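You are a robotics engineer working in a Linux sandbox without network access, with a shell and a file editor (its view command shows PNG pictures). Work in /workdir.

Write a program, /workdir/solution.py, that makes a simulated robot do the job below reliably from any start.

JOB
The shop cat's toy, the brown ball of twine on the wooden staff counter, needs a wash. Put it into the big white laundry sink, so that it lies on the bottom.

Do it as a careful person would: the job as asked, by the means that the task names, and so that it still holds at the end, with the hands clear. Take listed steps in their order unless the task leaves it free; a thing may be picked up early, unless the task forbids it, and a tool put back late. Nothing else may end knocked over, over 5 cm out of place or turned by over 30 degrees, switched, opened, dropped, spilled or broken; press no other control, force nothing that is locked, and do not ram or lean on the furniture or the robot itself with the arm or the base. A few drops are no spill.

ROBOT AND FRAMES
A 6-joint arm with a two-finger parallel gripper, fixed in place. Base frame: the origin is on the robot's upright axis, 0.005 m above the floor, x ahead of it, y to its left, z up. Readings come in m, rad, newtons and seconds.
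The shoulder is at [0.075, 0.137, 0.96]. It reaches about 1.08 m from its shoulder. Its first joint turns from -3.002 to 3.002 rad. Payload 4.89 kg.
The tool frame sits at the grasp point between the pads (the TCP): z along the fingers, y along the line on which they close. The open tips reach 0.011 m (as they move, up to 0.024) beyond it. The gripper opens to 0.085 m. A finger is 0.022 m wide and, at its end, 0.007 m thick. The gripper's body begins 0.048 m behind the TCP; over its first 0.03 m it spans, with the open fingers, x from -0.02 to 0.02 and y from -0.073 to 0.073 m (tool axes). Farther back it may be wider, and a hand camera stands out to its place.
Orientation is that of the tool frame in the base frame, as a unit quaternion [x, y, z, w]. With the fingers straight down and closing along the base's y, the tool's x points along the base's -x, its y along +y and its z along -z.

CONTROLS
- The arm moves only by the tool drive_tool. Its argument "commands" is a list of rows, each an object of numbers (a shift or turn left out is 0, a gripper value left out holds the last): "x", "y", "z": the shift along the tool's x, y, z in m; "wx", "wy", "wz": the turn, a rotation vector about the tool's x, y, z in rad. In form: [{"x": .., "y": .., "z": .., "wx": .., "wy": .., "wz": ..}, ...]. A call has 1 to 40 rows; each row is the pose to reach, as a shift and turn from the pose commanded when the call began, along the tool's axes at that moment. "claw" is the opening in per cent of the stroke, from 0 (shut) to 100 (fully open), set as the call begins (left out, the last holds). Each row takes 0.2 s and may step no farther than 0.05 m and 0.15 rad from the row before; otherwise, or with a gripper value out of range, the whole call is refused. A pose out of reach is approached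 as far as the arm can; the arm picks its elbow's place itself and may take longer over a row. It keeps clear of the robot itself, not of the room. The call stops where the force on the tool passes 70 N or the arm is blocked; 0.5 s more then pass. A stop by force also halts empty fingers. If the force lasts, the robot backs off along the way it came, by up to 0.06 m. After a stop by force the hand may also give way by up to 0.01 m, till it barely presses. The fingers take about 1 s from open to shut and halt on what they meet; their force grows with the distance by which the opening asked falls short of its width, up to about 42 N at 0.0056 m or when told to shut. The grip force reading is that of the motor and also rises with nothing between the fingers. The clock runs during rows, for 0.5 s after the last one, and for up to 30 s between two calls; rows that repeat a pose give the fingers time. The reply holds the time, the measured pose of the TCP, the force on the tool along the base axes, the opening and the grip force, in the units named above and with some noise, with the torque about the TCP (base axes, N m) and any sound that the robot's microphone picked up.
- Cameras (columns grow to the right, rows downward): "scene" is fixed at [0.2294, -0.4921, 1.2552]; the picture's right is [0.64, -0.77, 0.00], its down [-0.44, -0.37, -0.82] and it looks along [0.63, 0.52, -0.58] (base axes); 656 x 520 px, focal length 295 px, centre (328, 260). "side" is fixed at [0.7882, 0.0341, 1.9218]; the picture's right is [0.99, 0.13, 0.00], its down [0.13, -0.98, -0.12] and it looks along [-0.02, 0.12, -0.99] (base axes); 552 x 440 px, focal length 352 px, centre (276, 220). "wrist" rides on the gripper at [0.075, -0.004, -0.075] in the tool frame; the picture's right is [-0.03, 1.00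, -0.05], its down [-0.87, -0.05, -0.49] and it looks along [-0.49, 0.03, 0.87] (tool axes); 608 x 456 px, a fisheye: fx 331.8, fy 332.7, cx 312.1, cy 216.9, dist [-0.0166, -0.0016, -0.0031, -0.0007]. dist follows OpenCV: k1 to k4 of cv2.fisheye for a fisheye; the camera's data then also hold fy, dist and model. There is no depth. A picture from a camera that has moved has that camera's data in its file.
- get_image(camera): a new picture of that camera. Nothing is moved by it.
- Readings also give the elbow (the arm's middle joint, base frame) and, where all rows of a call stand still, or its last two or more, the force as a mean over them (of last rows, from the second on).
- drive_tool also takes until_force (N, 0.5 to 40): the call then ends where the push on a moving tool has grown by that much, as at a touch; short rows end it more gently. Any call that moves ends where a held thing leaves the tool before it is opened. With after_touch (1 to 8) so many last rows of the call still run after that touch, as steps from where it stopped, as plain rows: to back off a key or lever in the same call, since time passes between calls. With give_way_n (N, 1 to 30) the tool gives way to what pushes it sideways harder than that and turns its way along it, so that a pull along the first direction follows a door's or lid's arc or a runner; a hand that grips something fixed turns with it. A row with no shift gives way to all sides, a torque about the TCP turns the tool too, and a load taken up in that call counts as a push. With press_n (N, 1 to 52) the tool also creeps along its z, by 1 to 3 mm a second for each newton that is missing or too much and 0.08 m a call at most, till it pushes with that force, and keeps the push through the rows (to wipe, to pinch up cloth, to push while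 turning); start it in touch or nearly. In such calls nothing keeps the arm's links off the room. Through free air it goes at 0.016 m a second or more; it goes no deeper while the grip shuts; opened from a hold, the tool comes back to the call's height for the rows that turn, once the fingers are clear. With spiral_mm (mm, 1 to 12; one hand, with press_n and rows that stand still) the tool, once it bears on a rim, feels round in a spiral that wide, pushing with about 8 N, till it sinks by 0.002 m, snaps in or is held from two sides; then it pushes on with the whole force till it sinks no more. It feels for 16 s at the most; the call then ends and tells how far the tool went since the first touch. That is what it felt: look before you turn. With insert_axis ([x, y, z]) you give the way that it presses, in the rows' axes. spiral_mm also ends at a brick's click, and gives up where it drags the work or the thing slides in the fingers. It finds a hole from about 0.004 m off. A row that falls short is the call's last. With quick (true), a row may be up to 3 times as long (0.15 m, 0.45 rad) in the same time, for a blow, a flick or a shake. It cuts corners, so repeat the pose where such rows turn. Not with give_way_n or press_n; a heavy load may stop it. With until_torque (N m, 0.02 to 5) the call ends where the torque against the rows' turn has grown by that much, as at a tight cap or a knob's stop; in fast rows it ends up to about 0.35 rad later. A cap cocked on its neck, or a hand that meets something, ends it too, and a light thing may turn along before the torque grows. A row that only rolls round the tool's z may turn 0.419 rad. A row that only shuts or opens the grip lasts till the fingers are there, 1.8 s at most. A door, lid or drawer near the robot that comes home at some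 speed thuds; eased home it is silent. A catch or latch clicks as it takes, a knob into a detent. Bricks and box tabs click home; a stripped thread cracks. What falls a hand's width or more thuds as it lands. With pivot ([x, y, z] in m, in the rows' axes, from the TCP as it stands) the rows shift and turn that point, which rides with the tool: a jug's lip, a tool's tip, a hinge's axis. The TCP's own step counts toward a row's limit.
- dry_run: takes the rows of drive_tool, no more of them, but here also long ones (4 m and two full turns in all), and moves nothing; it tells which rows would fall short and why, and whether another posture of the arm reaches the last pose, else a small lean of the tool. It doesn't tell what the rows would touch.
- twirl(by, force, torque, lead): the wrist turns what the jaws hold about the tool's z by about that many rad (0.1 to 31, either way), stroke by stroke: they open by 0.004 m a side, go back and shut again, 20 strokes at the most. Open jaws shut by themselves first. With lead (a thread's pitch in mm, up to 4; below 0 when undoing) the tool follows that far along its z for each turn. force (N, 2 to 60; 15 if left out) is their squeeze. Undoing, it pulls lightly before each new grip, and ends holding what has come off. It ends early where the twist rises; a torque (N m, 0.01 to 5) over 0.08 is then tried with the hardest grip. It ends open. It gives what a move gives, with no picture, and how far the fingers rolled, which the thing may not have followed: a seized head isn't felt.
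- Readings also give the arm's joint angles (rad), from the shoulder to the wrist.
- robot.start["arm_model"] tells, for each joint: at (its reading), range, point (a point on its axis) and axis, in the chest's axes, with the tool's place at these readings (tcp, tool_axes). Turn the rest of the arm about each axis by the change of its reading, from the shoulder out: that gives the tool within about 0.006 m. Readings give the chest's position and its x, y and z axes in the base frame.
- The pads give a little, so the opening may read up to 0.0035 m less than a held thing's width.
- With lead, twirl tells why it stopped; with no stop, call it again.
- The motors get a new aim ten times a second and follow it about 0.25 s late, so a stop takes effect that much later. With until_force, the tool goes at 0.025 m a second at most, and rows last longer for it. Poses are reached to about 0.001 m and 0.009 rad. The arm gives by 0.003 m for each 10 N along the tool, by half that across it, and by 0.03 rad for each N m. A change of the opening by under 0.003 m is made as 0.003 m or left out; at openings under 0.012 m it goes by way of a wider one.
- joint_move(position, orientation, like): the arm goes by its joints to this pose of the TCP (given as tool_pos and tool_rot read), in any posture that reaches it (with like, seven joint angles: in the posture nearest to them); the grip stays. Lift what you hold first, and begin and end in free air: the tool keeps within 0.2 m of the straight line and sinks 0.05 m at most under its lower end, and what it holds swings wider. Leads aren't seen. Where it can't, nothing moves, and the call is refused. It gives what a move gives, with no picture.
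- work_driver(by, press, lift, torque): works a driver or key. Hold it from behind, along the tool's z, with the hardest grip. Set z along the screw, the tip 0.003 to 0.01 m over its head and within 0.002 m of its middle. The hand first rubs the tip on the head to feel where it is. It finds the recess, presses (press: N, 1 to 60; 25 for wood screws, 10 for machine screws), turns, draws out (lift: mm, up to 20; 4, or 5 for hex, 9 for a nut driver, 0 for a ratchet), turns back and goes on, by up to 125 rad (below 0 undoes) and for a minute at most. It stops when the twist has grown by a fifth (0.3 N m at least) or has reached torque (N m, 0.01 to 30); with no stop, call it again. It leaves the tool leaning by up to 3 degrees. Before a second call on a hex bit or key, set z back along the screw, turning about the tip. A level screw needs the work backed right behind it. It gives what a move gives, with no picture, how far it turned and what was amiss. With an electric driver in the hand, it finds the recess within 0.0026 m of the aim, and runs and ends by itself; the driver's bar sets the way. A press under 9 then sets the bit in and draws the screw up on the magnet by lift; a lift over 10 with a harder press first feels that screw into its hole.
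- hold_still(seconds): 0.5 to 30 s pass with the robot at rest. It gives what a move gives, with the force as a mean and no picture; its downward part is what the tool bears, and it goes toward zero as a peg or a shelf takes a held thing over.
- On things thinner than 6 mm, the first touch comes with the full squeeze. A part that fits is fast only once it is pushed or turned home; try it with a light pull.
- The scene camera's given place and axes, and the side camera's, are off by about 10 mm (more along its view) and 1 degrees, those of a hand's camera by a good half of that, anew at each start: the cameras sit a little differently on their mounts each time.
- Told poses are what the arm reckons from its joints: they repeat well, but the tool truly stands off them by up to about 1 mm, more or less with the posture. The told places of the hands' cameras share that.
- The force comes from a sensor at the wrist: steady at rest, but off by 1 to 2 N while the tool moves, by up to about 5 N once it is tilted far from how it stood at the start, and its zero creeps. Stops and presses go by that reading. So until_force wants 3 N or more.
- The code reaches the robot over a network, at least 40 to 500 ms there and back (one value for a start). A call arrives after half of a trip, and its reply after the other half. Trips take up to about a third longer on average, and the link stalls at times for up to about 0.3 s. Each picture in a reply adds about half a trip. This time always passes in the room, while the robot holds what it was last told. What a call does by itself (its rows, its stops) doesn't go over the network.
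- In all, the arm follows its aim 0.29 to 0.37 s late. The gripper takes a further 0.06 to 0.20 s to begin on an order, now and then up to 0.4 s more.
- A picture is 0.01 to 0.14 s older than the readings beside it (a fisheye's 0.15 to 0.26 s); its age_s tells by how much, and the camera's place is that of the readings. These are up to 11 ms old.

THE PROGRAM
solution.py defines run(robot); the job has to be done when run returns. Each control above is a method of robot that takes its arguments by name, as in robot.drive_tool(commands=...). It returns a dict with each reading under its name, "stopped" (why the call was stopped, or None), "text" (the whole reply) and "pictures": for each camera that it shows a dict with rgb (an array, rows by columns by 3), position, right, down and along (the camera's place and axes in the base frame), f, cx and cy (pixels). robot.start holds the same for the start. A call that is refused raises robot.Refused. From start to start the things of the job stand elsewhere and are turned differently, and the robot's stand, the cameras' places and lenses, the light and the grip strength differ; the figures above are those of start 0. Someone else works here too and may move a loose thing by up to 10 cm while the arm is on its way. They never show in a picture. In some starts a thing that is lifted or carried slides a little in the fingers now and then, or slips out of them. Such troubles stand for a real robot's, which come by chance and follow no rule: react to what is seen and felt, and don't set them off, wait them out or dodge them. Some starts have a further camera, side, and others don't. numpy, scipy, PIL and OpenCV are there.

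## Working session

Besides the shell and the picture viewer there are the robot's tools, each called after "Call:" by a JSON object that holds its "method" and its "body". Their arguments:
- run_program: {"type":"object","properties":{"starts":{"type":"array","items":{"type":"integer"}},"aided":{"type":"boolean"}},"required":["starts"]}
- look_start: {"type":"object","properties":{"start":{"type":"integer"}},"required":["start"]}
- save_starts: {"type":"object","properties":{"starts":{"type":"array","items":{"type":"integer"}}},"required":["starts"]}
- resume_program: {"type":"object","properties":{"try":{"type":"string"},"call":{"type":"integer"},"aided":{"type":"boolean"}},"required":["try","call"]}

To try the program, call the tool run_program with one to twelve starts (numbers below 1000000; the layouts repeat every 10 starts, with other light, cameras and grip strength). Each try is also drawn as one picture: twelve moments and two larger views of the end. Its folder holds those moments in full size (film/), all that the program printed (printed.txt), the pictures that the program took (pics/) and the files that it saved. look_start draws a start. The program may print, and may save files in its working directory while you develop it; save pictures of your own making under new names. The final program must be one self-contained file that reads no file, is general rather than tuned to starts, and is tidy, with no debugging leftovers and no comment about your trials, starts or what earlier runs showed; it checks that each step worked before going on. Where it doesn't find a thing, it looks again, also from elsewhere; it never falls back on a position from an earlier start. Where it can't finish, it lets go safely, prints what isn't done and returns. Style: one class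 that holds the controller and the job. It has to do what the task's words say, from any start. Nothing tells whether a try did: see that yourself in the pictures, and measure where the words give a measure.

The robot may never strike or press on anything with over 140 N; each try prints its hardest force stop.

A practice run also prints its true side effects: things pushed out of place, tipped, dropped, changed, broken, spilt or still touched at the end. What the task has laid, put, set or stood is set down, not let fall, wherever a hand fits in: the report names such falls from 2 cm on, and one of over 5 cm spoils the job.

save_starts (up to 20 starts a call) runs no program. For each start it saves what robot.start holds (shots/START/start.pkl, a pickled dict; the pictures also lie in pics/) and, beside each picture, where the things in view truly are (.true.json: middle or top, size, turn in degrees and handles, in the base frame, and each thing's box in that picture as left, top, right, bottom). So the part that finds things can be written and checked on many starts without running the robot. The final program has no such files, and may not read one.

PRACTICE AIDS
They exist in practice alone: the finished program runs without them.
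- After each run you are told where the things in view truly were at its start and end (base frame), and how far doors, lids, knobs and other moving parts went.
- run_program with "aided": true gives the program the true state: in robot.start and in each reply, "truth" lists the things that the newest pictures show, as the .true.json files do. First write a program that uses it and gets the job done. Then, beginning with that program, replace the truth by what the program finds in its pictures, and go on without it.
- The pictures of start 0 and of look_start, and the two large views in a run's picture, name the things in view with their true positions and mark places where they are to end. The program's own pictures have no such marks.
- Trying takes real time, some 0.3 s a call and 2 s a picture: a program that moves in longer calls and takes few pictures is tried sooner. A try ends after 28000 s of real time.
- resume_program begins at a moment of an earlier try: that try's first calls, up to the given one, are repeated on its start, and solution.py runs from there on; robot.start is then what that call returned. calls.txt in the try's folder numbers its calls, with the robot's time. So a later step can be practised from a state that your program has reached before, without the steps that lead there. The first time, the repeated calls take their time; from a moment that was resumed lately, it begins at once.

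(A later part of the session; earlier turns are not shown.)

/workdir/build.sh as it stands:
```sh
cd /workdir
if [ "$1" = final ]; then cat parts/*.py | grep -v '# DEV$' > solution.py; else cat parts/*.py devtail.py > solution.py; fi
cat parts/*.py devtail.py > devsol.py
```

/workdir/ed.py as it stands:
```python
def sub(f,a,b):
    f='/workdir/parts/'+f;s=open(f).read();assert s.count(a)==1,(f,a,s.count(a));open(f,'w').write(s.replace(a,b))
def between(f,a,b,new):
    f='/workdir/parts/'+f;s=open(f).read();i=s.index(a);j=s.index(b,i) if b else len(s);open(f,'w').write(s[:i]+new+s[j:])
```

Call:
{"method": "run_program", "body": {"starts": [84], "aided": true}}

```text
start 84: the program ran to its end; ended at 58 s after 198 calls; force stops 0; side effects: none; picture: runs/019_start84/film.png
truly, at the start (base frame, m): ball of twine middle [0.727, 0.042, 0.88], turned -47.0 degrees; laundry tub inside top [0.478, -0.506, 0.509], turned -134.0 degrees; tap spout middle [0.628, -0.651, 1.049], turned to 0.0 degrees (shut 0.0, open 60.0); hot tap middle [0.721, -0.659, 0.864], turned to 0.0 degrees (shut 0.0, open 85.0)
truly, at the end (base frame, m): ball of twine middle [0.727, 0.042, 0.88], turned -47.0 degrees; laundry tub inside top [0.478, -0.506, 0.509], turned -134.0 degrees; tap spout middle [0.628, -0.651, 1.049], turned to 0.0 degrees (shut 0.0, open 60.0); hot tap middle [0.721, -0.659, 0.864], turned to 0.0 degrees (shut 0.0, open 85.0)
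truly, parts that move: tap spout turns from 0 (shut) to 60 (open) degrees: 0 at the start, 0 to 0 on the way, 0 at the end; hot tap turns from 0 (shut) to 85 (open) degrees: 0 at the start, 0 to 0 on the way, 0 at the end
[0.5, 0.7, 1.0, 1.57, 2.0, 2.2, 2.35, 2.5, 2.65]
0.50   .   .  |   .   .  |   .   .  |   .   .  |   .   .  |   .   .  |   .   .  |   .   .  | -1.6+0.8
0.85   .   .  |   .   .  |   .   .  |   .   .  |   .   .  |   .   .  |   .   .  |   .   .  | -2.0+0.8
1.20   .   .  |   .   .  |   .   .  |   .   .  |   .   .  |   .   .  |   .   .  |   .   .  | -1.8+0.6
1.55   .   .  |   .   .  |   .   .  |   .   .  |   .   .  |   .   .  |   .   .  |   .   .  | -1.8+0.6
1.90   .   .  |   .   .  |   .   .  |   .   .  |   .   .  |   .   .  |   .   .  |   .   .  | -1.8+0.6
2.25   .   .  |   .   .  |   .   .  |   .   .  |   .   .  |   .   .  |   .   .  |   .   .  | -1.6+0.6
2.60   .   .  |   .   .  |   .   .  |   .   .  |   .   .  |   .   .  |   .   .  |   .   .  | -1.6+0.6
2.95   .   .  |   .   .  |   .   .  |   .   .  |   .   .  |   .   .  |   .   .  |   .   .  | -1.6+0.8
3.30   .   .  |   .   .  |   .   .  |   .   .  |   .   .  |   .   .  |   .   .  |   .   .  | -1.8+0.8
3.65   .   .  |   .   .  |   .   .  |   .   .  |   .   .  |   .   .  |   .   .  |   .   .  | -1.8+1.0
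4.00   .   .  |   .   .  |   .   .  |   .   .  |   .   .  |   .   .  |   .   .  |   .   .  | -2.0+0.6
{"the arm would meet the robot's body"}
```

```bash
cd /workdir && sh build.sh final && python3 - <<'E'
import ast,re
s=open('solution.py').read();t=ast.parse(s)
print(len(s.splitlines()),'lines; long:',[(i+1,len(l)) for i,l in enumerate(s.splitlines()) if len(l)>120])
names=[n.id for n in ast.walk(t) if isinstance(n,ast.Name) and isinstance(n.ctx,ast.Load)]+[n.attr for n in ast.walk(t) if isinstance(n,ast.Attribute) and isinstance(n.ctx,ast.Load)]
for n in t.body:
    if isinstance(n,ast.Assign):
        for x in ast.walk(n.targets[0]):
            if isinstance(x,ast.Name) and x.id not in names: print('unused const',x.id)
for f in ast.walk(t):
    if isinstance(f,ast.FunctionDef):
        if f.name not in names and f.name!='__init__': print('unused fn',f.name)
        st={n.id for n in ast.walk(f) if isinstance(n,ast.Name) and isinstance(n.ctx,ast.Store)}|{a.arg for a in f.args.args}
        ld={n.id for n in ast.walk(f) if isinstance(n,ast.Name) and isinstance(n.ctx,ast.Load)}
        if st-ld-{'_'}: print('unused local',f.name,st-ld)
print(re.findall(r'.*(?:DEV|note\(|truth|open\(|pickle|cands|stats).*',s))
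print('blank runs',[(s[:m.start()].count('\n')+1,len(m[0])-1) for m in re.finditer(r'\n{3,}',s)])
print([i+1 for i,l in enumerate(s.splitlines()) if re.match(r'\s+(def |# ---|@)',l) and s.splitlines()[i-1].strip() and not s.splitlines()[i-1].strip().startswith('@')])
E
sed -n 1,20p solution.py; sed -n 64,84p solution.py; sed -n '/def ball_candidates/,/def find_mugs/p' solution.py
```

```text
956 lines; long: []
[]
blank runs [(78, 2), (83, 2), (87, 2), (96, 2), (101, 2), (105, 2), (109, 2), (114, 2), (952, 2)]
[596]
"""Put the ball of twine from the wooden counter onto the bottom of the laundry sink.

The outlines of sink and counter are fitted to the pictures, which gives their place, turn and
size and corrects the cameras' mounts. The ball is known by its outline, hole and colour, and is
measured from several sides. Every move is checked against the furniture and the things on the
counter. The ball is set down by touch, and a last look makes sure that it lies in the sink.
"""
import itertools

import cv2
import numpy as np
from scipy import ndimage
from scipy.optimize import least_squares
from scipy.spatial import cKDTree
from scipy.spatial.transform import Rotation

# The furniture's shape, in metres at its nominal size, in the "room frame": from the middle of
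# the sink's bottom, u runs along the wall away from the counter, v toward the wall, w up.
SINK_BOTTOM = 0.545  # above the base frame's origin
BASIN_U, BASIN_V = 0.252, 0.218
PALM = np.array([[0.0, 0.0, -0.080, 0.032], [0.0, 0.0, -0.110, 0.042]])
CAMERA = np.array([[0.052, 0.0, -0.105, 0.020], [0.085, 0.0, -0.088, 0.034]])
GRIPPER = np.vstack([FINGERTIPS, KNUCKLES, PALM, CAMERA])

HOVER = 0.175  # height of the TCP over the counter at which a held ball clears the loose things
STANDOFF = 0.06  # distance from the ball's middle at which the last picture before a grasp is taken
ATTEMPTS = 10

# The camera's distances, and the spots of the room frame that it is aimed at in turn in a search.
SINK_LOOK, COUNTER_LOOK, CLOSE_LOOK = 0.58, 0.45, 0.32
SINK_SPOTS = [[u, v, 0.1] for u, v in ((0.0, 0.0), (-0.1, -0.08), (0.1, 0.08), (0.1, -0.08), (-0.1, 0.08))]
COUNTER_SPOTS = [[COUNTER_END - along, v, COUNTER_TOP] for along, v in (
    (0.08, -0.1), (0.17, 0.15), (0.3, -0.12), (0.05, 0.15), (0.4, 0.05), (0.15, -0.2), (0.55, -0.12))]

UP = np.array([0.0, 0.0, 1.0])


def turn(rotvec):
    """Rotation matrix of a rotation vector."""
    return Rotation.from_rotvec(rotvec).as_matrix()

    def ball_candidates(self, view, tint, places):
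        """The few places where something round, even and darker or browner than its ground lies."""
        radius = BALL_RADIUS * self.room[4]
        centres = places + BALL_HALF_HEIGHT * radius * UP
        tops = centres + BALL_HALF_HEIGHT * radius * UP
        ring = radius * self.facing_rings(view, centres, 16)
        inner, outer, hole, end = (sample(tint, self.project(view, middles[:, None] + part * ring))
                                   for middles, part in ((centres, 0.75), (centres, 1.2), (tops, 0.0), (tops, 0.4)))
        contrast = np.maximum(outer[..., 0] - inner[..., 0], (inner - outer)[..., 1:].sum(axis=-1))
        seen = np.maximum(np.isfinite(contrast).sum(axis=1), 12)
        score = np.nansum(self.brownness(inner) * np.clip(contrast / 0.25, 0, 1), axis=1) / seen
        score += 0.5 * np.clip(np.nan_to_num(np.fmin.reduce((end - hole)[..., 0], axis=1)), 0, 1)
        peaks = score >= score[cKDTree(places).query(places, 21)[1]].max(axis=1, initial=0.5)
        return places[peaks][np.argsort(-score[peaks])[:6]]

    def looks_like_twine(self, view, tint, ball, least_brown, most_rough):
        """Whether what fills this outline has the ball's size and is smooth, dark and of one brown."""
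        slope = np.hypot(*np.gradient(np.exp(tint[..., 0])))
        disc = self.cover(view, ball[None, :3], 0.8 * ball[3])
        body = disc & np.isfinite(slope + tint[..., 0])
        if body.sum() < max(100, 0.5 * disc.sum()) or abs(ball[3] / (BALL_RADIUS * self.room[4]) - 1) > 0.2:
            return False
        light, red, yellow = colour = np.median(tint[body], axis=0)
        roughness = np.median(slope[body]) * np.sqrt(body.sum())
        spread = np.ptp(np.percentile(tint[body][:, 1], [15, 85]))
        return (roughness < most_rough and spread < 0.14 and light < -0.1 and red < 0.14 and yellow - red < 0.22
                and self.brownness(colour) > least_brown)

    def spot_ball(self, view, sink):
        """The ball on the counter or in the sink, upright or on its side, or None if it isn't seen."""
        radius = BALL_RADIUS * self.room[4]
        half = BALL_HALF_HEIGHT * radius
        tint, ground = self.tint(view, sink), self.surface(sink, 0.006)
        for place in self.ball_candidates(view, tint, ground):
            ball, outline, hole = self.fit_ball([view], np.array([*place + half * UP, radius, half, 0, 0]))
            if outline > 0.55 and hole > 0.85 and self.looks_like_twine(view, tint, ball, 0.4, 1.0):
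                return ball
        for mug in self.find_mugs([view]):  # without the hole to go by, a mug could pass for the ball
            tint[self.cover(view, mug + np.linspace(0.3, 0.9, 4)[:, None] * MUG_HEIGHT * UP, MUG_RADIUS)] = np.nan
        fits = [self.fit_ball([view], np.array([*place + radius * UP, radius, half, bearing, np.pi / 2]))
                for place in self.ball_candidates(view, tint, ground) for bearing in np.arange(6) * np.pi / 6]
        for ball, outline, hole in sorted(fits, key=lambda fit: -fit[1] - 0.3 * fit[2]):
            if outline > 0.87 and self.looks_like_twine(view, tint, ball, 0.75, 0.62):
                return ball
        return None

    def survey(self, sink):
        """Search the sink or the counter for the ball; gives it with the views that agree on it, or None."""
        views = [self.take_view()]
        found = self.confirm_ball(views[0], sink)
        for spot in SINK_SPOTS if sink else COUNTER_SPOTS:
            if found:
                break
            view = self.look_at(self.to_base(spot), SINK_LOOK if sink else COUNTER_LOOK, views)
            if view:
                views.append(view)
                found = self.confirm_ball(view, sink)
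        return found

    def confirm_ball(self, view, sink):
        """If this view shows the ball, look at it from other sides until enough views agree on it."""
        ball, views, missed = self.spot_ball(view, sink), [view], []
        for _ in range(8):
            if ball is None or len(missed) > 2:
                break
            view = self.look_at(ball[:3], SINK_LOOK if sink else CLOSE_LOOK, views + missed)
            if not view:
                break
            again = self.spot_ball(view, sink)
            if again is None:
                missed.append(view)
                continue
            if np.linalg.norm(again[:3] - ball[:3]) > 0.015 or again[6] != ball[6]:
                views = []
            ball, views = again, views + [view]
            if len(views) >= (2 if sink else 3):
                ball, outline, hole = self.fit_ball(views, ball)
                if outline + 0.3 * hole > 0.75:
                    return ball, views
        return None

    def find_mugs(self, views, cell=0.002):
```

```bash
cd /workdir && echo >> parts/50_ball.py && python3 - <<'E'
from ed import *
sub('50_ball.py','''        peaks = score >= score[cKDTree(places).query(places, 21)[1]].max(axis=1, initial=0.5)
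''','''        _, around = cKDTree(places).query(places, 21)
        peaks = (score > 0.5) & (score >= score[around].max(axis=1))
''')
E
sh build.sh final && python3 -m py_compile solution.py && sed -n 592,602p solution.py && cp solution.py final_v1.py
```

```text
    def newcomer(self, ball, known, view):
        """Whether this view shows a mug or the sponge close to the ball where none was known."""
        places = np.vstack([self.find_mugs([view]), self.find_sponge(ball, [view])])
        places = places[np.linalg.norm(places - ball[:3], axis=1) < 0.18]
        return bool(np.any(cKDTree(known).query(places)[0] > 0.02))

    # ---------------------------------------------------------------------- arm

    def pose(self):
        return np.array(self.state["tool_pos"]), Rotation.from_quat(self.state["tool_rot"]).as_matrix()
```

Call:
{"method": "run_program", "body": {"starts": [3170,4281,5392,6403,7514,8625,9736,10847,11958,12069]}}

```text
start 3170: the program ran to its end; ended at 84 s after 41 calls; force stops 0; side effects: none; picture: runs/020_start3170/film.png
truly, at the start (base frame, m): ball of twine middle [0.829, 0.52, 0.891], turned -55.0 degrees; laundry tub inside top [0.768, -0.121, 0.515], turned -94.0 degrees
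truly, at the end (base frame, m): ball of twine middle [0.715, -0.024, 0.541], turned 125.0 degrees; laundry tub inside top [0.768, -0.121, 0.515], turned -94.0 degrees; tap spout middle [0.98, -0.134, 1.063], turned to 0.0 degrees (shut 0.0, open 60.0); cold tap middle [1.05, -0.199, 0.875], turned to -0.0 degrees (shut 0.0, open 85.0); hot tap middle [1.057, -0.079, 0.875], turned to 0.0 degrees (shut 0.0, open 85.0); tumble dryer water tank middle [0.559, -0.64, 0.721], slid to 0.0 (shut 0.0, open 0.189)
truly, parts that move: tap spout turns from 0 (shut) to 60 (open) degrees: 0 at the start, 0 to 0 on the way, 0 at the end; kettle lid turns from 0 (shut) to 82 (open) degrees: -0 at the start, -0 to -0 on the way, -0 at the end; kettle switch turns from 0 (shut) to 14 (open) degrees: 0 at the start, 0 to 0 on the way, 0 at the end; hot tap turns from 0 (shut) to 85 (open) degrees: 0 at the start, 0 to 0 on the way, 0 at the end; cold tap turns from 0 (shut) to 85 (open) degrees: -0 at the start, -0 to -0 on the way, -0 at the end; tumble dryer water tank slides from 0 (shut) to 189 (open) mm: 0 at the start, 0 to 0 on the way, 0 at the end
Done: the ball of twine lies on the bottom of the sink.

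start 4281: the program ran to its end; ended at 127 s after 70 calls; force stops 0; side effects: none; picture: runs/020_start4281/film.png
truly, at the start (base frame, m): ball of twine middle [0.528, 0.929, 1.011], turned -1.0 degrees; laundry tub inside top [0.614, 0.409, 0.586], turned -93.0 degrees
truly, at the end (base frame, m): ball of twine middle [0.667, 0.5, 0.616], turned -3.0 degrees; laundry tub inside top [0.614, 0.409, 0.586], turned -93.0 degrees; plug middle [0.936, 0.621, 0.931], turned -54.0 degrees; tap spout middle [0.853, 0.395, 1.205], turned to 0.0 degrees (shut 0.0, open 60.0); hot tap middle [0.939, 0.458, 0.992], turned to 0.0 degrees (shut 0.0, open 85.0)
truly, parts that move: tap spout turns from 0 (shut) to 60 (open) degrees: 0 at the start, 0 to 0 on the way, 0 at the end; hot tap turns from 0 (shut) to 85 (open) degrees: 0 at the start, 0 to 0 on the way, 0 at the end; cold tap turns from 0 (shut) to 85 (open) degrees: -0 at the start, -0 to -0 on the way, -0 at the end
A step failed: the ball is no longer where it was.
Done: the ball of twine lies on the bottom of the sink.

start 5392: the program ran to its end; ended at 111 s after 59 calls; force stops 0; side effects: none; picture: runs/020_start5392/film.png
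truly, at the start (base frame, m): ball of twine middle [0.747, 0.39, 0.895], turned 65.0 degrees; laundry tub inside top [0.717, -0.069, 0.521], turned -93.0 degrees; sponge middle [0.627, 0.502, 0.884]
truly, at the end (base frame, m): ball of twine middle [0.655, -0.02, 0.546], turned -88.0 degrees; laundry tub inside top [0.717, -0.069, 0.521], turned -93.0 degrees; tap spout middle [0.928, -0.079, 1.068], turned to 0.0 degrees (shut 0.0, open 60.0); cold tap middle [0.999, -0.142, 0.88], turned to -0.0 degrees (shut 0.0, open 85.0)
truly, parts that move: tap spout turns from 0 (shut) to 60 (open) degrees: 0 at the start, 0 to 0 on the way, 0 at the end; kettle switch turns from 0 (shut) to 14 (open) degrees: 0 at the start, 0 to 0 on the way, 0 at the end; kettle lid turns from 0 (shut) to 82 (open) degrees: -0 at the start, -0 to -0 on the way, -0 at the end; hot tap turns from 0 (shut) to 85 (open) degrees: -0 at the start, -0 to -0 on the way, -0 at the end; cold tap turns from 0 (shut) to 85 (open) degrees: -0 at the start, -0 to -0 on the way, -0 at the end
A step failed: the ball is no longer where it was.
Done: the ball of twine lies on the bottom of the sink.

start 6403: the program ran to its end; ended at 104 s after 42 calls; force stops 0; side effects: none; picture: runs/020_start6403/film.png
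truly, at the start (base frame, m): ball of twine middle [0.976, -0.481, 0.972], turned -161.0 degrees; laundry tub inside top [0.436, -0.635, 0.565], turned -138.0 degrees; sponge middle [0.807, -0.125, 0.961]
truly, at the end (base frame, m): ball of twine middle [0.426, -0.473, 0.591], turned 20.0 degrees; laundry tub inside top [0.436, -0.635, 0.565], turned -138.0 degrees; cold tap middle [0.596, -0.91, 0.957], turned to -0.0 degrees (shut 0.0, open 85.0); tap spout middle [0.591, -0.806, 1.162], turned to 0.0 degrees (shut 0.0, open 60.0); hot tap middle [0.693, -0.821, 0.957], turned to 0.0 degrees (shut 0.0, open 85.0)
truly, parts that move: tap spout turns from 0 (shut) to 60 (open) degrees: 0 at the start, 0 to 0 on the way, 0 at the end; hot tap turns from 0 (shut) to 85 (open) degrees: 0 at the start, 0 to 0 on the way, 0 at the end; cold tap turns from 0 (shut) to 85 (open) degrees: -0 at the start, -0 to -0 on the way, -0 at the end
Done: the ball of twine lies on the bottom of the sink.

start 7514: the program ran to its end; ended at 112 s after 59 calls; force stops 0; side effects: none; picture: runs/020_start7514/film.png
truly, at the start (base frame, m): ball of twine middle [0.726, 0.042, 0.88], turned -47.0 degrees; laundry tub inside top [0.478, -0.506, 0.509], turned -134.0 degrees; sponge middle [0.783, -0.023, 0.868]
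truly, at the end (base frame, m): ball of twine middle [0.52, -0.417, 0.535], turned -39.0 degrees; laundry tub inside top [0.478, -0.506, 0.509], turned -134.0 degrees; tap spout middle [0.628, -0.651, 1.049], turned to 0.0 degrees (shut 0.0, open 60.0); cold tap middle [0.639, -0.744, 0.864], turned to -0.0 degrees (shut 0.0, open 85.0); tumble dryer water tank middle [-0.011, -0.761, 0.712], slid to 0.0 (shut 0.0, open 0.186); hot tap middle [0.721, -0.659, 0.864], turned to 0.0 degrees (shut 0.0, open 85.0)
truly, parts that move: tap spout turns from 0 (shut) to 60 (open) degrees: 0 at the start, 0 to 0 on the way, 0 at the end; kettle switch turns from 0 (shut) to 14 (open) degrees: 0 at the start, 0 to 0 on the way, 0 at the end; hot tap turns from 0 (shut) to 85 (open) degrees: 0 at the start, 0 to 0 on the way, 0 at the end; cold tap turns from 0 (shut) to 85 (open) degrees: -0 at the start, -0 to -0 on the way, -0 at the end; tumble dryer water tank slides from 0 (shut) to 186 (open) mm: 0 at the start, 0 to 0 on the way, 0 at the end
A step failed: the ball is no longer where it was.
Done: the ball of twine lies on the bottom of the sink.

start 8625: the program ran to its end; ended at 122 s after 59 calls; force stops 0; side effects: none; picture: runs/020_start8625/film.png
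truly, at the start (base frame, m): ball of twine middle [0.986, -0.054, 0.878], turned -39.0 degrees; laundry tub inside top [0.568, -0.477, 0.509], turned -131.0 degrees
truly, at the end (base frame, m): ball of twine middle [0.564, -0.349, 0.535], turned 100.0 degrees; laundry tub inside top [0.568, -0.477, 0.509], turned -131.0 degrees; tap spout middle [0.724, -0.614, 1.047], turned to 0.0 degrees (shut 0.0, open 60.0); cold tap middle [0.74, -0.706, 0.862], turned to -0.0 degrees (shut 0.0, open 85.0); hot tap middle [0.817, -0.617, 0.862], turned to 0.0 degrees (shut 0.0, open 85.0); tumble dryer water tank middle [0.096, -0.756, 0.712], slid to 0.0 (shut 0.0, open 0.185)
truly, parts that move: tap spout turns from 0 (shut) to 60 (open) degrees: 0 at the start, 0 to 0 on the way, 0 at the end; kettle switch turns from 0 (shut) to 14 (open) degrees: 0 at the start, 0 to 0 on the way, 0 at the end; kettle lid turns from 0 (shut) to 82 (open) degrees: -0 at the start, -0 to -0 on the way, -0 at the end; hot tap turns from 0 (shut) to 85 (open) degrees: 0 at the start, 0 to 0 on the way, 0 at the end; cold tap turns from 0 (shut) to 85 (open) degrees: -0 at the start, -0 to -0 on the way, -0 at the end; tumble dryer water tank slides from 0 (shut) to 185 (open) mm: 0 at the start, 0 to 0 on the way, 0 at the end
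A step failed: the ball is no longer where it was.
Done: the ball of twine lies on the bottom of the sink.

start 9736: the program ran to its end; ended at 119 s after 59 calls; force stops 0; side effects: none; picture: runs/020_start9736/film.png
truly, at the start (base frame, m): ball of twine middle [0.926, -0.164, 1.01], turned 179.0 degrees; laundry tub inside top [0.499, -0.625, 0.587], turned -133.0 degrees
truly, at the end (base frame, m): ball of twine middle [0.562, -0.464, 0.616], turned -12.0 degrees; laundry tub inside top [0.499, -0.625, 0.587], turned -133.0 degrees; tap spout middle [0.673, -0.788, 1.205], turned to 0.0 degrees (shut 0.0, open 60.0); cold tap middle [0.688, -0.894, 0.993], turned to 0.0 degrees (shut 0.0, open 85.0); hot tap middle [0.78, -0.795, 0.993], turned to 0.0 degrees (shut 0.0, open 85.0)
truly, parts that move: tap spout turns from 0 (shut) to 60 (open) degrees: 0 at the start, 0 to 0 on the way, 0 at the end; kettle switch turns from 0 (shut) to 14 (open) degrees: 0 at the start, 0 to 0 on the way, 0 at the end; hot tap turns from 0 (shut) to 85 (open) degrees: 0 at the start, 0 to 0 on the way, 0 at the end; cold tap turns from 0 (shut) to 85 (open) degrees: 0 at the start, 0 to 0 on the way, 0 at the end
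A step failed: the ball is no longer where it was.
Done: the ball of twine lies on the bottom of the sink.

start 10847: the program ran to its end; ended at 84 s after 41 calls; force stops 0; side effects: none; picture: runs/020_start10847/film.png
truly, at the start (base frame, m): ball of twine middle [0.955, -0.19, 0.915], turned 57.0 degrees; laundry tub inside top [0.479, -0.589, 0.531], turned -140.0 degrees
truly, at the end (base frame, m): ball of twine middle [0.536, -0.503, 0.556], turned -140.0 degrees; laundry tub inside top [0.479, -0.589, 0.531], turned -140.0 degrees; cold tap middle [0.621, -0.853, 0.9], turned to -0.0 degrees (shut 0.0, open 85.0); tap spout middle [0.619, -0.755, 1.094], turned to 0.0 degrees (shut 0.0, open 60.0); hot tap middle [0.715, -0.773, 0.9], turned to 0.0 degrees (shut 0.0, open 85.0)
truly, parts that move: tap spout turns from 0 (shut) to 60 (open) degrees: 0 at the start, 0 to 0 on the way, 0 at the end; kettle lid turns from 0 (shut) to 82 (open) degrees: -0 at the start, -0 to -0 on the way, -0 at the end; kettle switch turns from 0 (shut) to 14 (open) degrees: 0 at the start, 0 to 0 on the way, 0 at the end; hot tap turns from 0 (shut) to 85 (open) degrees: 0 at the start, 0 to 0 on the way, 0 at the end; cold tap turns from 0 (shut) to 85 (open) degrees: -0 at the start, -0 to -0 on the way, -0 at the end
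Done: the ball of twine lies on the bottom of the sink.

start 11958: the program ran to its end; ended at 83 s after 41 calls; force stops 0; side effects: none; picture: runs/020_start11958/film.png
truly, at the start (base frame, m): ball of twine middle [0.962, -0.163, 1.01], turned 43.0 degrees; laundry tub inside top [0.441, -0.65, 0.584], turned -139.0 degrees
truly, at the end (base frame, m): ball of twine middle [0.517, -0.492, 0.614], turned -180.0 degrees; laundry tub inside top [0.441, -0.65, 0.584], turned -139.0 degrees; tap spout middle [0.599, -0.831, 1.205], turned to 0.0 degrees (shut 0.0, open 60.0); cold tap middle [0.602, -0.939, 0.992], turned to -0.0 degrees (shut 0.0, open 85.0); hot tap middle [0.705, -0.849, 0.992], turned to 0.0 degrees (shut 0.0, open 85.0)
truly, parts that move: tap spout turns from 0 (shut) to 60 (open) degrees: 0 at the start, 0 to 0 on the way, 0 at the end; kettle switch turns from 0 (shut) to 14 (open) degrees: 0 at the start, 0 to 0 on the way, 0 at the end; kettle lid turns from 0 (shut) to 82 (open) degrees: -0 at the start, -0 to -0 on the way, -0 at the end; hot tap turns from 0 (shut) to 85 (open) degrees: 0 at the start, 0 to 0 on the way, 0 at the end; cold tap turns from 0 (shut) to 85 (open) degrees: -0 at the start, -0 to -0 on the way, -0 at the end
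Done: the ball of twine lies on the bottom of the sink.

start 12069: the program ran to its end; ended at 81 s after 41 calls; force stops 0; side effects: none; picture: runs/020_start12069/film.png
truly, at the start (base frame, m): ball of twine middle [0.731, -0.044, 0.916], turned 66.0 degrees; laundry tub inside top [0.51, -0.498, 0.531], turned -133.0 degrees; sponge middle [0.815, 0.013, 0.905]
truly, at the end (base frame, m): ball of twine middle [0.609, -0.39, 0.557], turned -5.0 degrees; laundry tub inside top [0.51, -0.498, 0.531], turned -133.0 degrees; tap spout middle [0.67, -0.645, 1.094], turned to 0.0 degrees (shut 0.0, open 60.0); cold tap middle [0.684, -0.742, 0.9], turned to -0.0 degrees (shut 0.0, open 85.0); hot tap middle [0.767, -0.651, 0.9], turned to 0.0 degrees (shut 0.0, open 85.0); plug middle [0.863, -0.545, 0.845], turned -134.0 degrees
truly, parts that move: tap spout turns from 0 (shut) to 60 (open) degrees: 0 at the start, 0 to 0 on the way, 0 at the end; hot tap turns from 0 (shut) to 85 (open) degrees: 0 at the start, 0 to 0 on the way, 0 at the end; cold tap turns from 0 (shut) to 85 (open) degrees: -0 at the start, -0 to -0 on the way, -0 at the end
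Done: the ball of twine lies on the bottom of the sink.
```

View /workdir/runs/020_start4281/film.png

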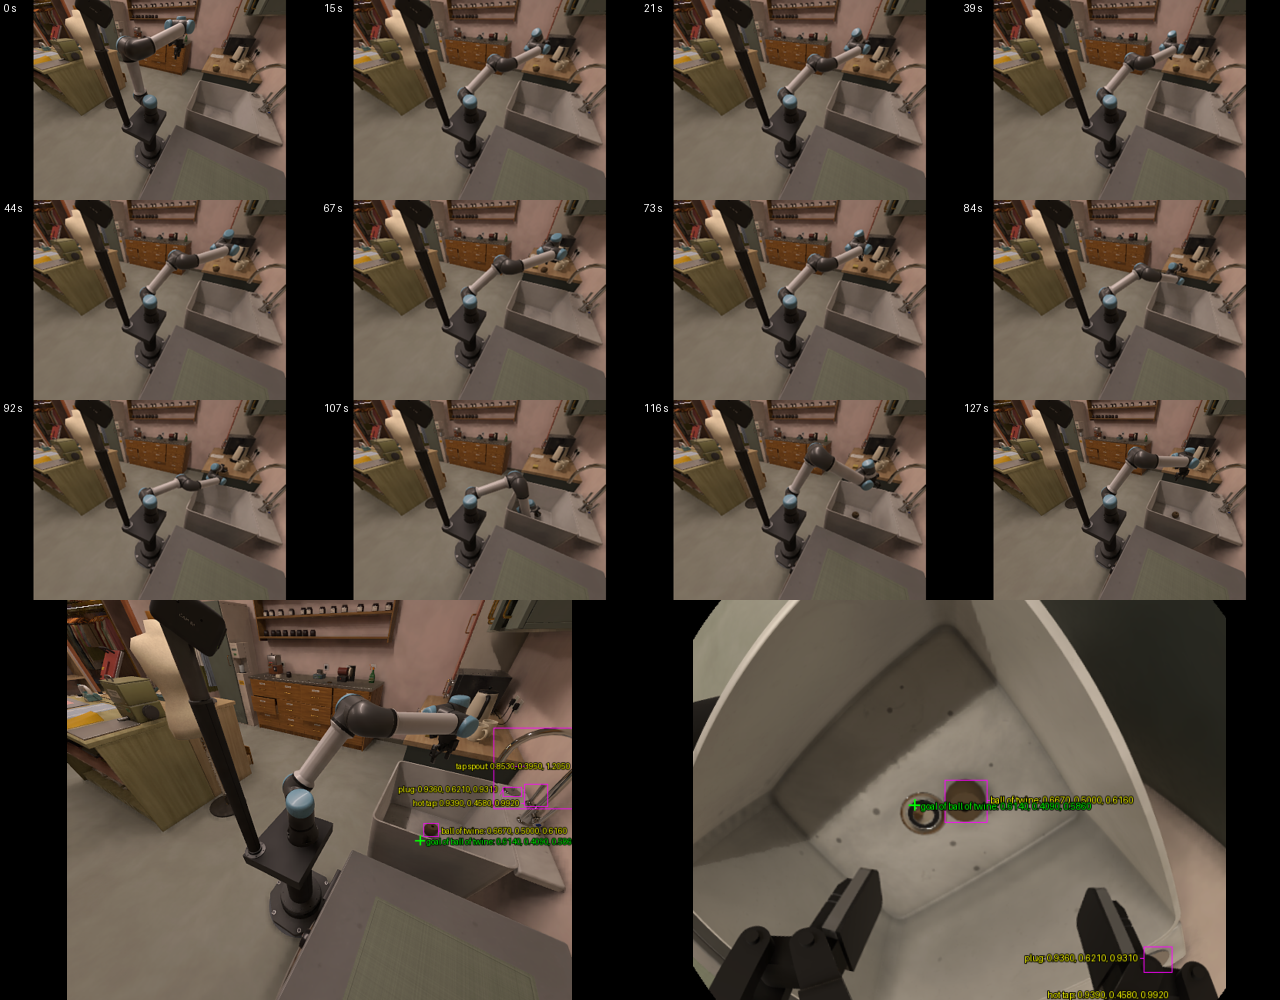

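Call:
{"method": "run_program", "body": {"starts": [131310,242421,353532,464643,575754,686865,797976,808087,919198,20209,31313,42421]}}

```text
start 131310: the program ran to its end; ended at 88 s after 41 calls; force stops 0; side effects: none; picture: runs/021_start131310/film.png
truly, at the start (base frame, m): ball of twine middle [0.829, 0.52, 0.891], turned -55.0 degrees; laundry tub inside top [0.768, -0.121, 0.515], turned -94.0 degrees; sponge middle [0.686, 0.453, 0.879]
truly, at the end (base frame, m): ball of twine middle [0.716, -0.024, 0.541], turned 129.0 degrees; laundry tub inside top [0.768, -0.121, 0.515], turned -94.0 degrees; tap spout middle [0.98, -0.134, 1.063], turned to 0.0 degrees (shut 0.0, open 60.0); cold tap middle [1.05, -0.199, 0.875], turned to -0.0 degrees (shut 0.0, open 85.0); hot tap middle [1.057, -0.079, 0.875], turned to 0.0 degrees (shut 0.0, open 85.0); tumble dryer water tank middle [0.559, -0.64, 0.721], slid to 0.0 (shut 0.0, open 0.189)
truly, parts that move: tap spout turns from 0 (shut) to 60 (open) degrees: 0 at the start, 0 to 0 on the way, 0 at the end; kettle switch turns from 0 (shut) to 14 (open) degrees: 0 at the start, 0 to 0 on the way, 0 at the end; kettle lid turns from 0 (shut) to 82 (open) degrees: -0 at the start, -0 to -0 on the way, -0 at the end; hot tap turns from 0 (shut) to 85 (open) degrees: 0 at the start, 0 to 0 on the way, 0 at the end; cold tap turns from 0 (shut) to 85 (open) degrees: -0 at the start, -0 to -0 on the way, -0 at the end; tumble dryer water tank slides from 0 (shut) to 189 (open) mm: 0 at the start, 0 to 0 on the way, 0 at the end
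Done: the ball of twine lies on the bottom of the sink.

start 242421: the program ran to its end; ended at 83 s after 45 calls; force stops 0; side effects: none; picture: runs/021_start242421/film.png
truly, at the start (base frame, m): ball of twine middle [0.527, 0.93, 1.011], turned -1.0 degrees; laundry tub inside top [0.614, 0.409, 0.586], turned -93.0 degrees
truly, at the end (base frame, m): ball of twine middle [0.689, 0.513, 0.616], turned -51.0 degrees; laundry tub inside top [0.614, 0.409, 0.586], turned -93.0 degrees; plug middle [0.936, 0.621, 0.931], turned -54.0 degrees; tap spout middle [0.852, 0.395, 1.205], turned to 0.0 degrees (shut 0.0, open 60.0); hot tap middle [0.939, 0.458, 0.992], turned to 0.0 degrees (shut 0.0, open 85.0)
truly, parts that move: tap spout turns from 0 (shut) to 60 (open) degrees: 0 at the start, 0 to 0 on the way, 0 at the end; hot tap turns from 0 (shut) to 85 (open) degrees: 0 at the start, 0 to 0 on the way, 0 at the end; cold tap turns from 0 (shut) to 85 (open) degrees: 0 at the start, 0 to 0 on the way, 0 at the end
Done: the ball of twine lies on the bottom of the sink.

start 353532: the program ran to its end; ended at 126 s after 59 calls; force stops 0; side effects: none; picture: runs/021_start353532/film.png
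truly, at the start (base frame, m): ball of twine middle [0.747, 0.39, 0.895], turned 65.0 degrees; laundry tub inside top [0.717, -0.069, 0.521], turned -93.0 degrees; sponge middle [0.627, 0.502, 0.884]
truly, at the end (base frame, m): ball of twine middle [0.659, -0.021, 0.546], turned -89.0 degrees; laundry tub inside top [0.717, -0.069, 0.521], turned -93.0 degrees; tap spout middle [0.928, -0.079, 1.068], turned to 0.0 degrees (shut 0.0, open 60.0); cold tap middle [0.999, -0.142, 0.88], turned to -0.0 degrees (shut 0.0, open 85.0); hot tap middle [1.004, -0.022, 0.88], turned to 0.0 degrees (shut 0.0, open 85.0)
truly, parts that move: tap spout turns from 0 (shut) to 60 (open) degrees: 0 at the start, 0 to 0 on the way, 0 at the end; hot tap turns from 0 (shut) to 85 (open) degrees: 0 at the start, 0 to 0 on the way, 0 at the end; kettle switch turns from 0 (shut) to 14 (open) degrees: 0 at the start, 0 to 0 on the way, 0 at the end; kettle lid turns from 0 (shut) to 82 (open) degrees: -0 at the start, -0 to -0 on the way, -0 at the end; cold tap turns from 0 (shut) to 85 (open) degrees: -0 at the start, -0 to -0 on the way, -0 at the end
A step failed: the ball is no longer where it was.
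Done: the ball of twine lies on the bottom of the sink.

start 464643: the program ran to its end; ended at 93 s after 41 calls; force stops 0; side effects: none; picture: runs/021_start464643/film.png
truly, at the start (base frame, m): ball of twine middle [0.975, -0.481, 0.972], turned -161.0 degrees; laundry tub inside top [0.435, -0.635, 0.565], turned -138.0 degrees
truly, at the end (base frame, m): ball of twine middle [0.426, -0.473, 0.591], turned 20.0 degrees; laundry tub inside top [0.435, -0.635, 0.565], turned -138.0 degrees; cold tap middle [0.595, -0.91, 0.957], turned to -0.0 degrees (shut 0.0, open 85.0); tap spout middle [0.59, -0.806, 1.162], turned to 0.0 degrees (shut 0.0, open 60.0); hot tap middle [0.693, -0.822, 0.957], turned to 0.0 degrees (shut 0.0, open 85.0)
truly, parts that move: tap spout turns from 0 (shut) to 60 (open) degrees: 0 at the start, 0 to 0 on the way, 0 at the end; hot tap turns from 0 (shut) to 85 (open) degrees: 0 at the start, 0 to 0 on the way, 0 at the end; cold tap turns from 0 (shut) to 85 (open) degrees: -0 at the start, -0 to -0 on the way, -0 at the end
Done: the ball of twine lies on the bottom of the sink.

start 575754: the program ran to its end; ended at 98 s after 41 calls; force stops 0; side effects: none; picture: runs/021_start575754/film.png
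truly, at the start (base frame, m): ball of twine middle [0.727, 0.042, 0.88], turned -47.0 degrees; laundry tub inside top [0.478, -0.506, 0.509], turned -134.0 degrees
truly, at the end (base frame, m): ball of twine middle [0.578, -0.401, 0.535], turned 22.0 degrees; laundry tub inside top [0.478, -0.506, 0.509], turned -134.0 degrees; tap spout middle [0.628, -0.651, 1.049], turned to 0.0 degrees (shut 0.0, open 60.0); cold tap middle [0.639, -0.744, 0.864], turned to 0.0 degrees (shut 0.0, open 85.0); hot tap middle [0.721, -0.659, 0.864], turned to 0.0 degrees (shut 0.0, open 85.0)
truly, parts that move: tap spout turns from 0 (shut) to 60 (open) degrees: 0 at the start, 0 to 0 on the way, 0 at the end; kettle switch turns from 0 (shut) to 14 (open) degrees: 0 at the start, 0 to 0 on the way, 0 at the end; hot tap turns from 0 (shut) to 85 (open) degrees: 0 at the start, 0 to 0 on the way, 0 at the end; cold tap turns from 0 (shut) to 85 (open) degrees: 0 at the start, 0 to 0 on the way, 0 at the end
Done: the ball of twine lies on the bottom of the sink.

start 686865: the program ran to its end; ended at 86 s after 41 calls; force stops 0; side effects: none; picture: runs/021_start686865/film.png
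truly, at the start (base frame, m): ball of twine middle [0.986, -0.054, 0.878], turned -39.0 degrees; laundry tub inside top [0.568, -0.477, 0.509], turned -131.0 degrees; sponge middle [0.846, 0.017, 0.866]
truly, at the end (base frame, m): ball of twine middle [0.568, -0.351, 0.535], turned 121.0 degrees; laundry tub inside top [0.568, -0.477, 0.509], turned -131.0 degrees; tap spout middle [0.724, -0.614, 1.047], turned to 0.0 degrees (shut 0.0, open 60.0); cold tap middle [0.74, -0.706, 0.862], turned to -0.0 degrees (shut 0.0, open 85.0); hot tap middle [0.817, -0.617, 0.862], turned to 0.0 degrees (shut 0.0, open 85.0)
truly, parts that move: tap spout turns from 0 (shut) to 60 (open) degrees: 0 at the start, 0 to 0 on the way, 0 at the end; kettle switch turns from 0 (shut) to 14 (open) degrees: 0 at the start, 0 to 0 on the way, 0 at the end; kettle lid turns from 0 (shut) to 82 (open) degrees: -0 at the start, -0 to -0 on the way, -0 at the end; hot tap turns from 0 (shut) to 85 (open) degrees: 0 at the start, 0 to 0 on the way, 0 at the end; cold tap turns from 0 (shut) to 85 (open) degrees: -0 at the start, -0 to -0 on the way, -0 at the end
Done: the ball of twine lies on the bottom of the sink.

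start 797976: the program ran to its end; ended at 78 s after 41 calls; force stops 0; side effects: none; picture: runs/021_start797976/film.png
truly, at the start (base frame, m): ball of twine middle [0.926, -0.164, 1.01], turned 179.0 degrees; laundry tub inside top [0.499, -0.625, 0.587], turned -133.0 degrees
truly, at the end (base frame, m): ball of twine middle [0.561, -0.463, 0.616], turned -30.0 degrees; laundry tub inside top [0.499, -0.625, 0.587], turned -133.0 degrees; cold tap middle [0.688, -0.894, 0.993], turned to -0.0 degrees (shut 0.0, open 85.0); tap spout middle [0.673, -0.788, 1.205], turned to 0.0 degrees (shut 0.0, open 60.0); hot tap middle [0.78, -0.795, 0.993], turned to 0.0 degrees (shut 0.0, open 85.0)
truly, parts that move: tap spout turns from 0 (shut) to 60 (open) degrees: 0 at the start, 0 to 0 on the way, 0 at the end; kettle switch turns from 0 (shut) to 14 (open) degrees: 0 at the start, 0 to 0 on the way, 0 at the end; hot tap turns from 0 (shut) to 85 (open) degrees: 0 at the start, 0 to 0 on the way, 0 at the end; cold tap turns from 0 (shut) to 85 (open) degrees: -0 at the start, -0 to -0 on the way, -0 at the end
Done: the ball of twine lies on the bottom of the sink.

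start 808087: the program ran to its end; ended at 86 s after 41 calls; force stops 0; side effects: none; picture: runs/021_start808087/film.png
truly, at the start (base frame, m): ball of twine middle [0.955, -0.19, 0.915], turned 57.0 degrees; laundry tub inside top [0.479, -0.589, 0.531], turned -140.0 degrees
truly, at the end (base frame, m): ball of twine middle [0.535, -0.503, 0.556], turned -143.0 degrees; laundry tub inside top [0.479, -0.589, 0.531], turned -140.0 degrees; cold tap middle [0.621, -0.853, 0.9], turned to -0.0 degrees (shut 0.0, open 85.0); tap spout middle [0.619, -0.755, 1.094], turned to 0.0 degrees (shut 0.0, open 60.0); hot tap middle [0.715, -0.773, 0.9], turned to 0.0 degrees (shut 0.0, open 85.0)
truly, parts that move: tap spout turns from 0 (shut) to 60 (open) degrees: 0 at the start, 0 to 0 on the way, 0 at the end; kettle switch turns from 0 (shut) to 14 (open) degrees: 0 at the start, 0 to 0 on the way, 0 at the end; kettle lid turns from 0 (shut) to 82 (open) degrees: -0 at the start, -0 to -0 on the way, -0 at the end; hot tap turns from 0 (shut) to 85 (open) degrees: 0 at the start, 0 to 0 on the way, 0 at the end; cold tap turns from 0 (shut) to 85 (open) degrees: -0 at the start, -0 to -0 on the way, -0 at the end
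Done: the ball of twine lies on the bottom of the sink.

start 919198: the program ran to its end; ended at 80 s after 41 calls; force stops 0; side effects: none; picture: runs/021_start919198/film.png
truly, at the start (base frame, m): ball of twine middle [0.962, -0.163, 1.01], turned 43.0 degrees; laundry tub inside top [0.441, -0.65, 0.584], turned -139.0 degrees
truly, at the end (base frame, m): ball of twine middle [0.524, -0.49, 0.614], turned -163.0 degrees; laundry tub inside top [0.441, -0.65, 0.584], turned -139.0 degrees; cold tap middle [0.602, -0.939, 0.992], turned to -0.0 degrees (shut 0.0, open 85.0); tap spout middle [0.599, -0.831, 1.205], turned to 0.0 degrees (shut 0.0, open 60.0); hot tap middle [0.705, -0.849, 0.992], turned to 0.0 degrees (shut 0.0, open 85.0)
truly, parts that move: tap spout turns from 0 (shut) to 60 (open) degrees: 0 at the start, 0 to 0 on the way, 0 at the end; kettle switch turns from 0 (shut) to 14 (open) degrees: 0 at the start, 0 to 0 on the way, 0 at the end; kettle lid turns from 0 (shut) to 82 (open) degrees: -0 at the start, -0 to -0 on the way, -0 at the end; hot tap turns from 0 (shut) to 85 (open) degrees: 0 at the start, 0 to 0 on the way, 0 at the end; cold tap turns from 0 (shut) to 85 (open) degrees: -0 at the start, -0 to -0 on the way, -0 at the end
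Done: the ball of twine lies on the bottom of the sink.

start 20209: the program ran to its end; ended at 83 s after 41 calls; force stops 0; side effects: none; picture: runs/021_start20209/film.png
truly, at the start (base frame, m): ball of twine middle [0.731, -0.044, 0.916], turned 66.0 degrees; laundry tub inside top [0.51, -0.498, 0.531], turned -133.0 degrees
truly, at the end (base frame, m): ball of twine middle [0.61, -0.389, 0.557], turned -143.0 degrees; laundry tub inside top [0.51, -0.498, 0.531], turned -133.0 degrees; tap spout middle [0.67, -0.645, 1.094], turned to 0.0 degrees (shut 0.0, open 60.0); cold tap middle [0.684, -0.742, 0.9], turned to -0.0 degrees (shut 0.0, open 85.0); hot tap middle [0.767, -0.651, 0.9], turned to 0.0 degrees (shut 0.0, open 85.0); plug middle [0.863, -0.545, 0.845], turned -134.0 degrees
truly, parts that move: tap spout turns from 0 (shut) to 60 (open) degrees: 0 at the start, 0 to 0 on the way, 0 at the end; kettle switch turns from 0 (shut) to 14 (open) degrees: 0 at the start, 0 to 0 on the way, 0 at the end; hot tap turns from 0 (shut) to 85 (open) degrees: 0 at the start, 0 to 0 on the way, 0 at the end; cold tap turns from 0 (shut) to 85 (open) degrees: -0 at the start, -0 to -0 on the way, -0 at the end
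Done: the ball of twine lies on the bottom of the sink.

start 31313: the program ran to its end; ended at 80 s after 41 calls; force stops 0; side effects: none; picture: runs/021_start31313/film.png
truly, at the start (base frame, m): ball of twine middle [0.975, -0.481, 0.972], turned -161.0 degrees; laundry tub inside top [0.435, -0.635, 0.565], turned -138.0 degrees; tap spout middle [0.59, -0.806, 1.162], turned to 0.0 degrees (shut 0.0, open 60.0)
truly, at the end (base frame, m): ball of twine middle [0.43, -0.476, 0.591], turned 49.0 degrees; laundry tub inside top [0.435, -0.635, 0.565], turned -138.0 degrees; tap spout middle [0.59, -0.806, 1.162], turned to 0.0 degrees (shut 0.0, open 60.0); cold tap middle [0.595, -0.91, 0.957], turned to 0.0 degrees (shut 0.0, open 85.0)
truly, parts that move: tap spout turns from 0 (shut) to 60 (open) degrees: 0 at the start, 0 to 0 on the way, 0 at the end; hot tap turns from 0 (shut) to 85 (open) degrees: 0 at the start, 0 to 0 on the way, 0 at the end; cold tap turns from 0 (shut) to 85 (open) degrees: 0 at the start, 0 to 0 on the way, 0 at the end
Done: the ball of twine lies on the bottom of the sink.

start 42421: the program ran to its end; ended at 94 s after 46 calls; force stops 0; side effects: none; picture: runs/021_start42421/film.png
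truly, at the start (base frame, m): ball of twine middle [0.527, 0.93, 1.011], turned -1.0 degrees; laundry tub inside top [0.614, 0.409, 0.586], turned -93.0 degrees
truly, at the end (base frame, m): ball of twine middle [0.684, 0.512, 0.616], turned -49.0 degrees; laundry tub inside top [0.614, 0.409, 0.586], turned -93.0 degrees; plug middle [0.936, 0.621, 0.931], turned -54.0 degrees; tap spout middle [0.852, 0.395, 1.205], turned to 0.0 degrees (shut 0.0, open 60.0)
truly, parts that move: tap spout turns from 0 (shut) to 60 (open) degrees: 0 at the start, 0 to 0 on the way, 0 at the end; hot tap turns from 0 (shut) to 85 (open) degrees: 0 at the start, 0 to 0 on the way, 0 at the end; cold tap turns from 0 (shut) to 85 (open) degrees: -0 at the start, -0 to -0 on the way, -0 at the end
Done: the ball of twine lies on the bottom of the sink.
```

```bash
cd /workdir && cmp solution.py final_v1.py && ls runs/020_start5392/pics | head -40 | paste - - - - - - && python3 - <<'E'
import glob,cv2,numpy as np,os
R=sorted(glob.glob('runs/02[01]_*'))
def tile(p,t,w=300):
    im=cv2.resize(cv2.imread(p),(w,w*3//4),interpolation=cv2.INTER_AREA);cv2.putText(im,t,(3,14),0,.5,(0,0,255),1);return im
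T=[tile(sorted(glob.glob(r+'/pics/*wrist.png'))[-1],r[9:]) for r in R];T+=[0*T[0]]*2
cv2.imwrite('v/ends.png',np.vstack([np.hstack(T[i:i+6]) for i in range(0,24,6)]))
rows=[]
for r in R:
    if 'no longer' in open(r+'/printed.txt').read():
        P=sorted(glob.glob(r+'/pics/*wrist.png'))
        rows.append(np.hstack([tile(p,r[9:]+' '+os.path.basename(p)[:3]) for p in P[-10:-4]]))
cv2.imwrite('v/moved.png',np.vstack(rows))
E
```

```text
000_scene.json	000_scene.png	000_side.json	000_side.png	000_wrist.json	000_wrist.png
005_wrist.json	005_wrist.png	010_wrist.json	010_wrist.png	012_wrist.json	012_wrist.png
017_wrist.json	017_wrist.png	022_wrist.json	022_wrist.png	027_wrist.json	027_wrist.png
031_wrist.json	031_wrist.png	034_wrist.json	034_wrist.png	039_wrist.json	039_wrist.png
044_wrist.json	044_wrist.png	049_wrist.json	049_wrist.png	053_wrist.json	053_wrist.png
070_wrist.json	070_wrist.png	075_wrist.json	075_wrist.png		
```

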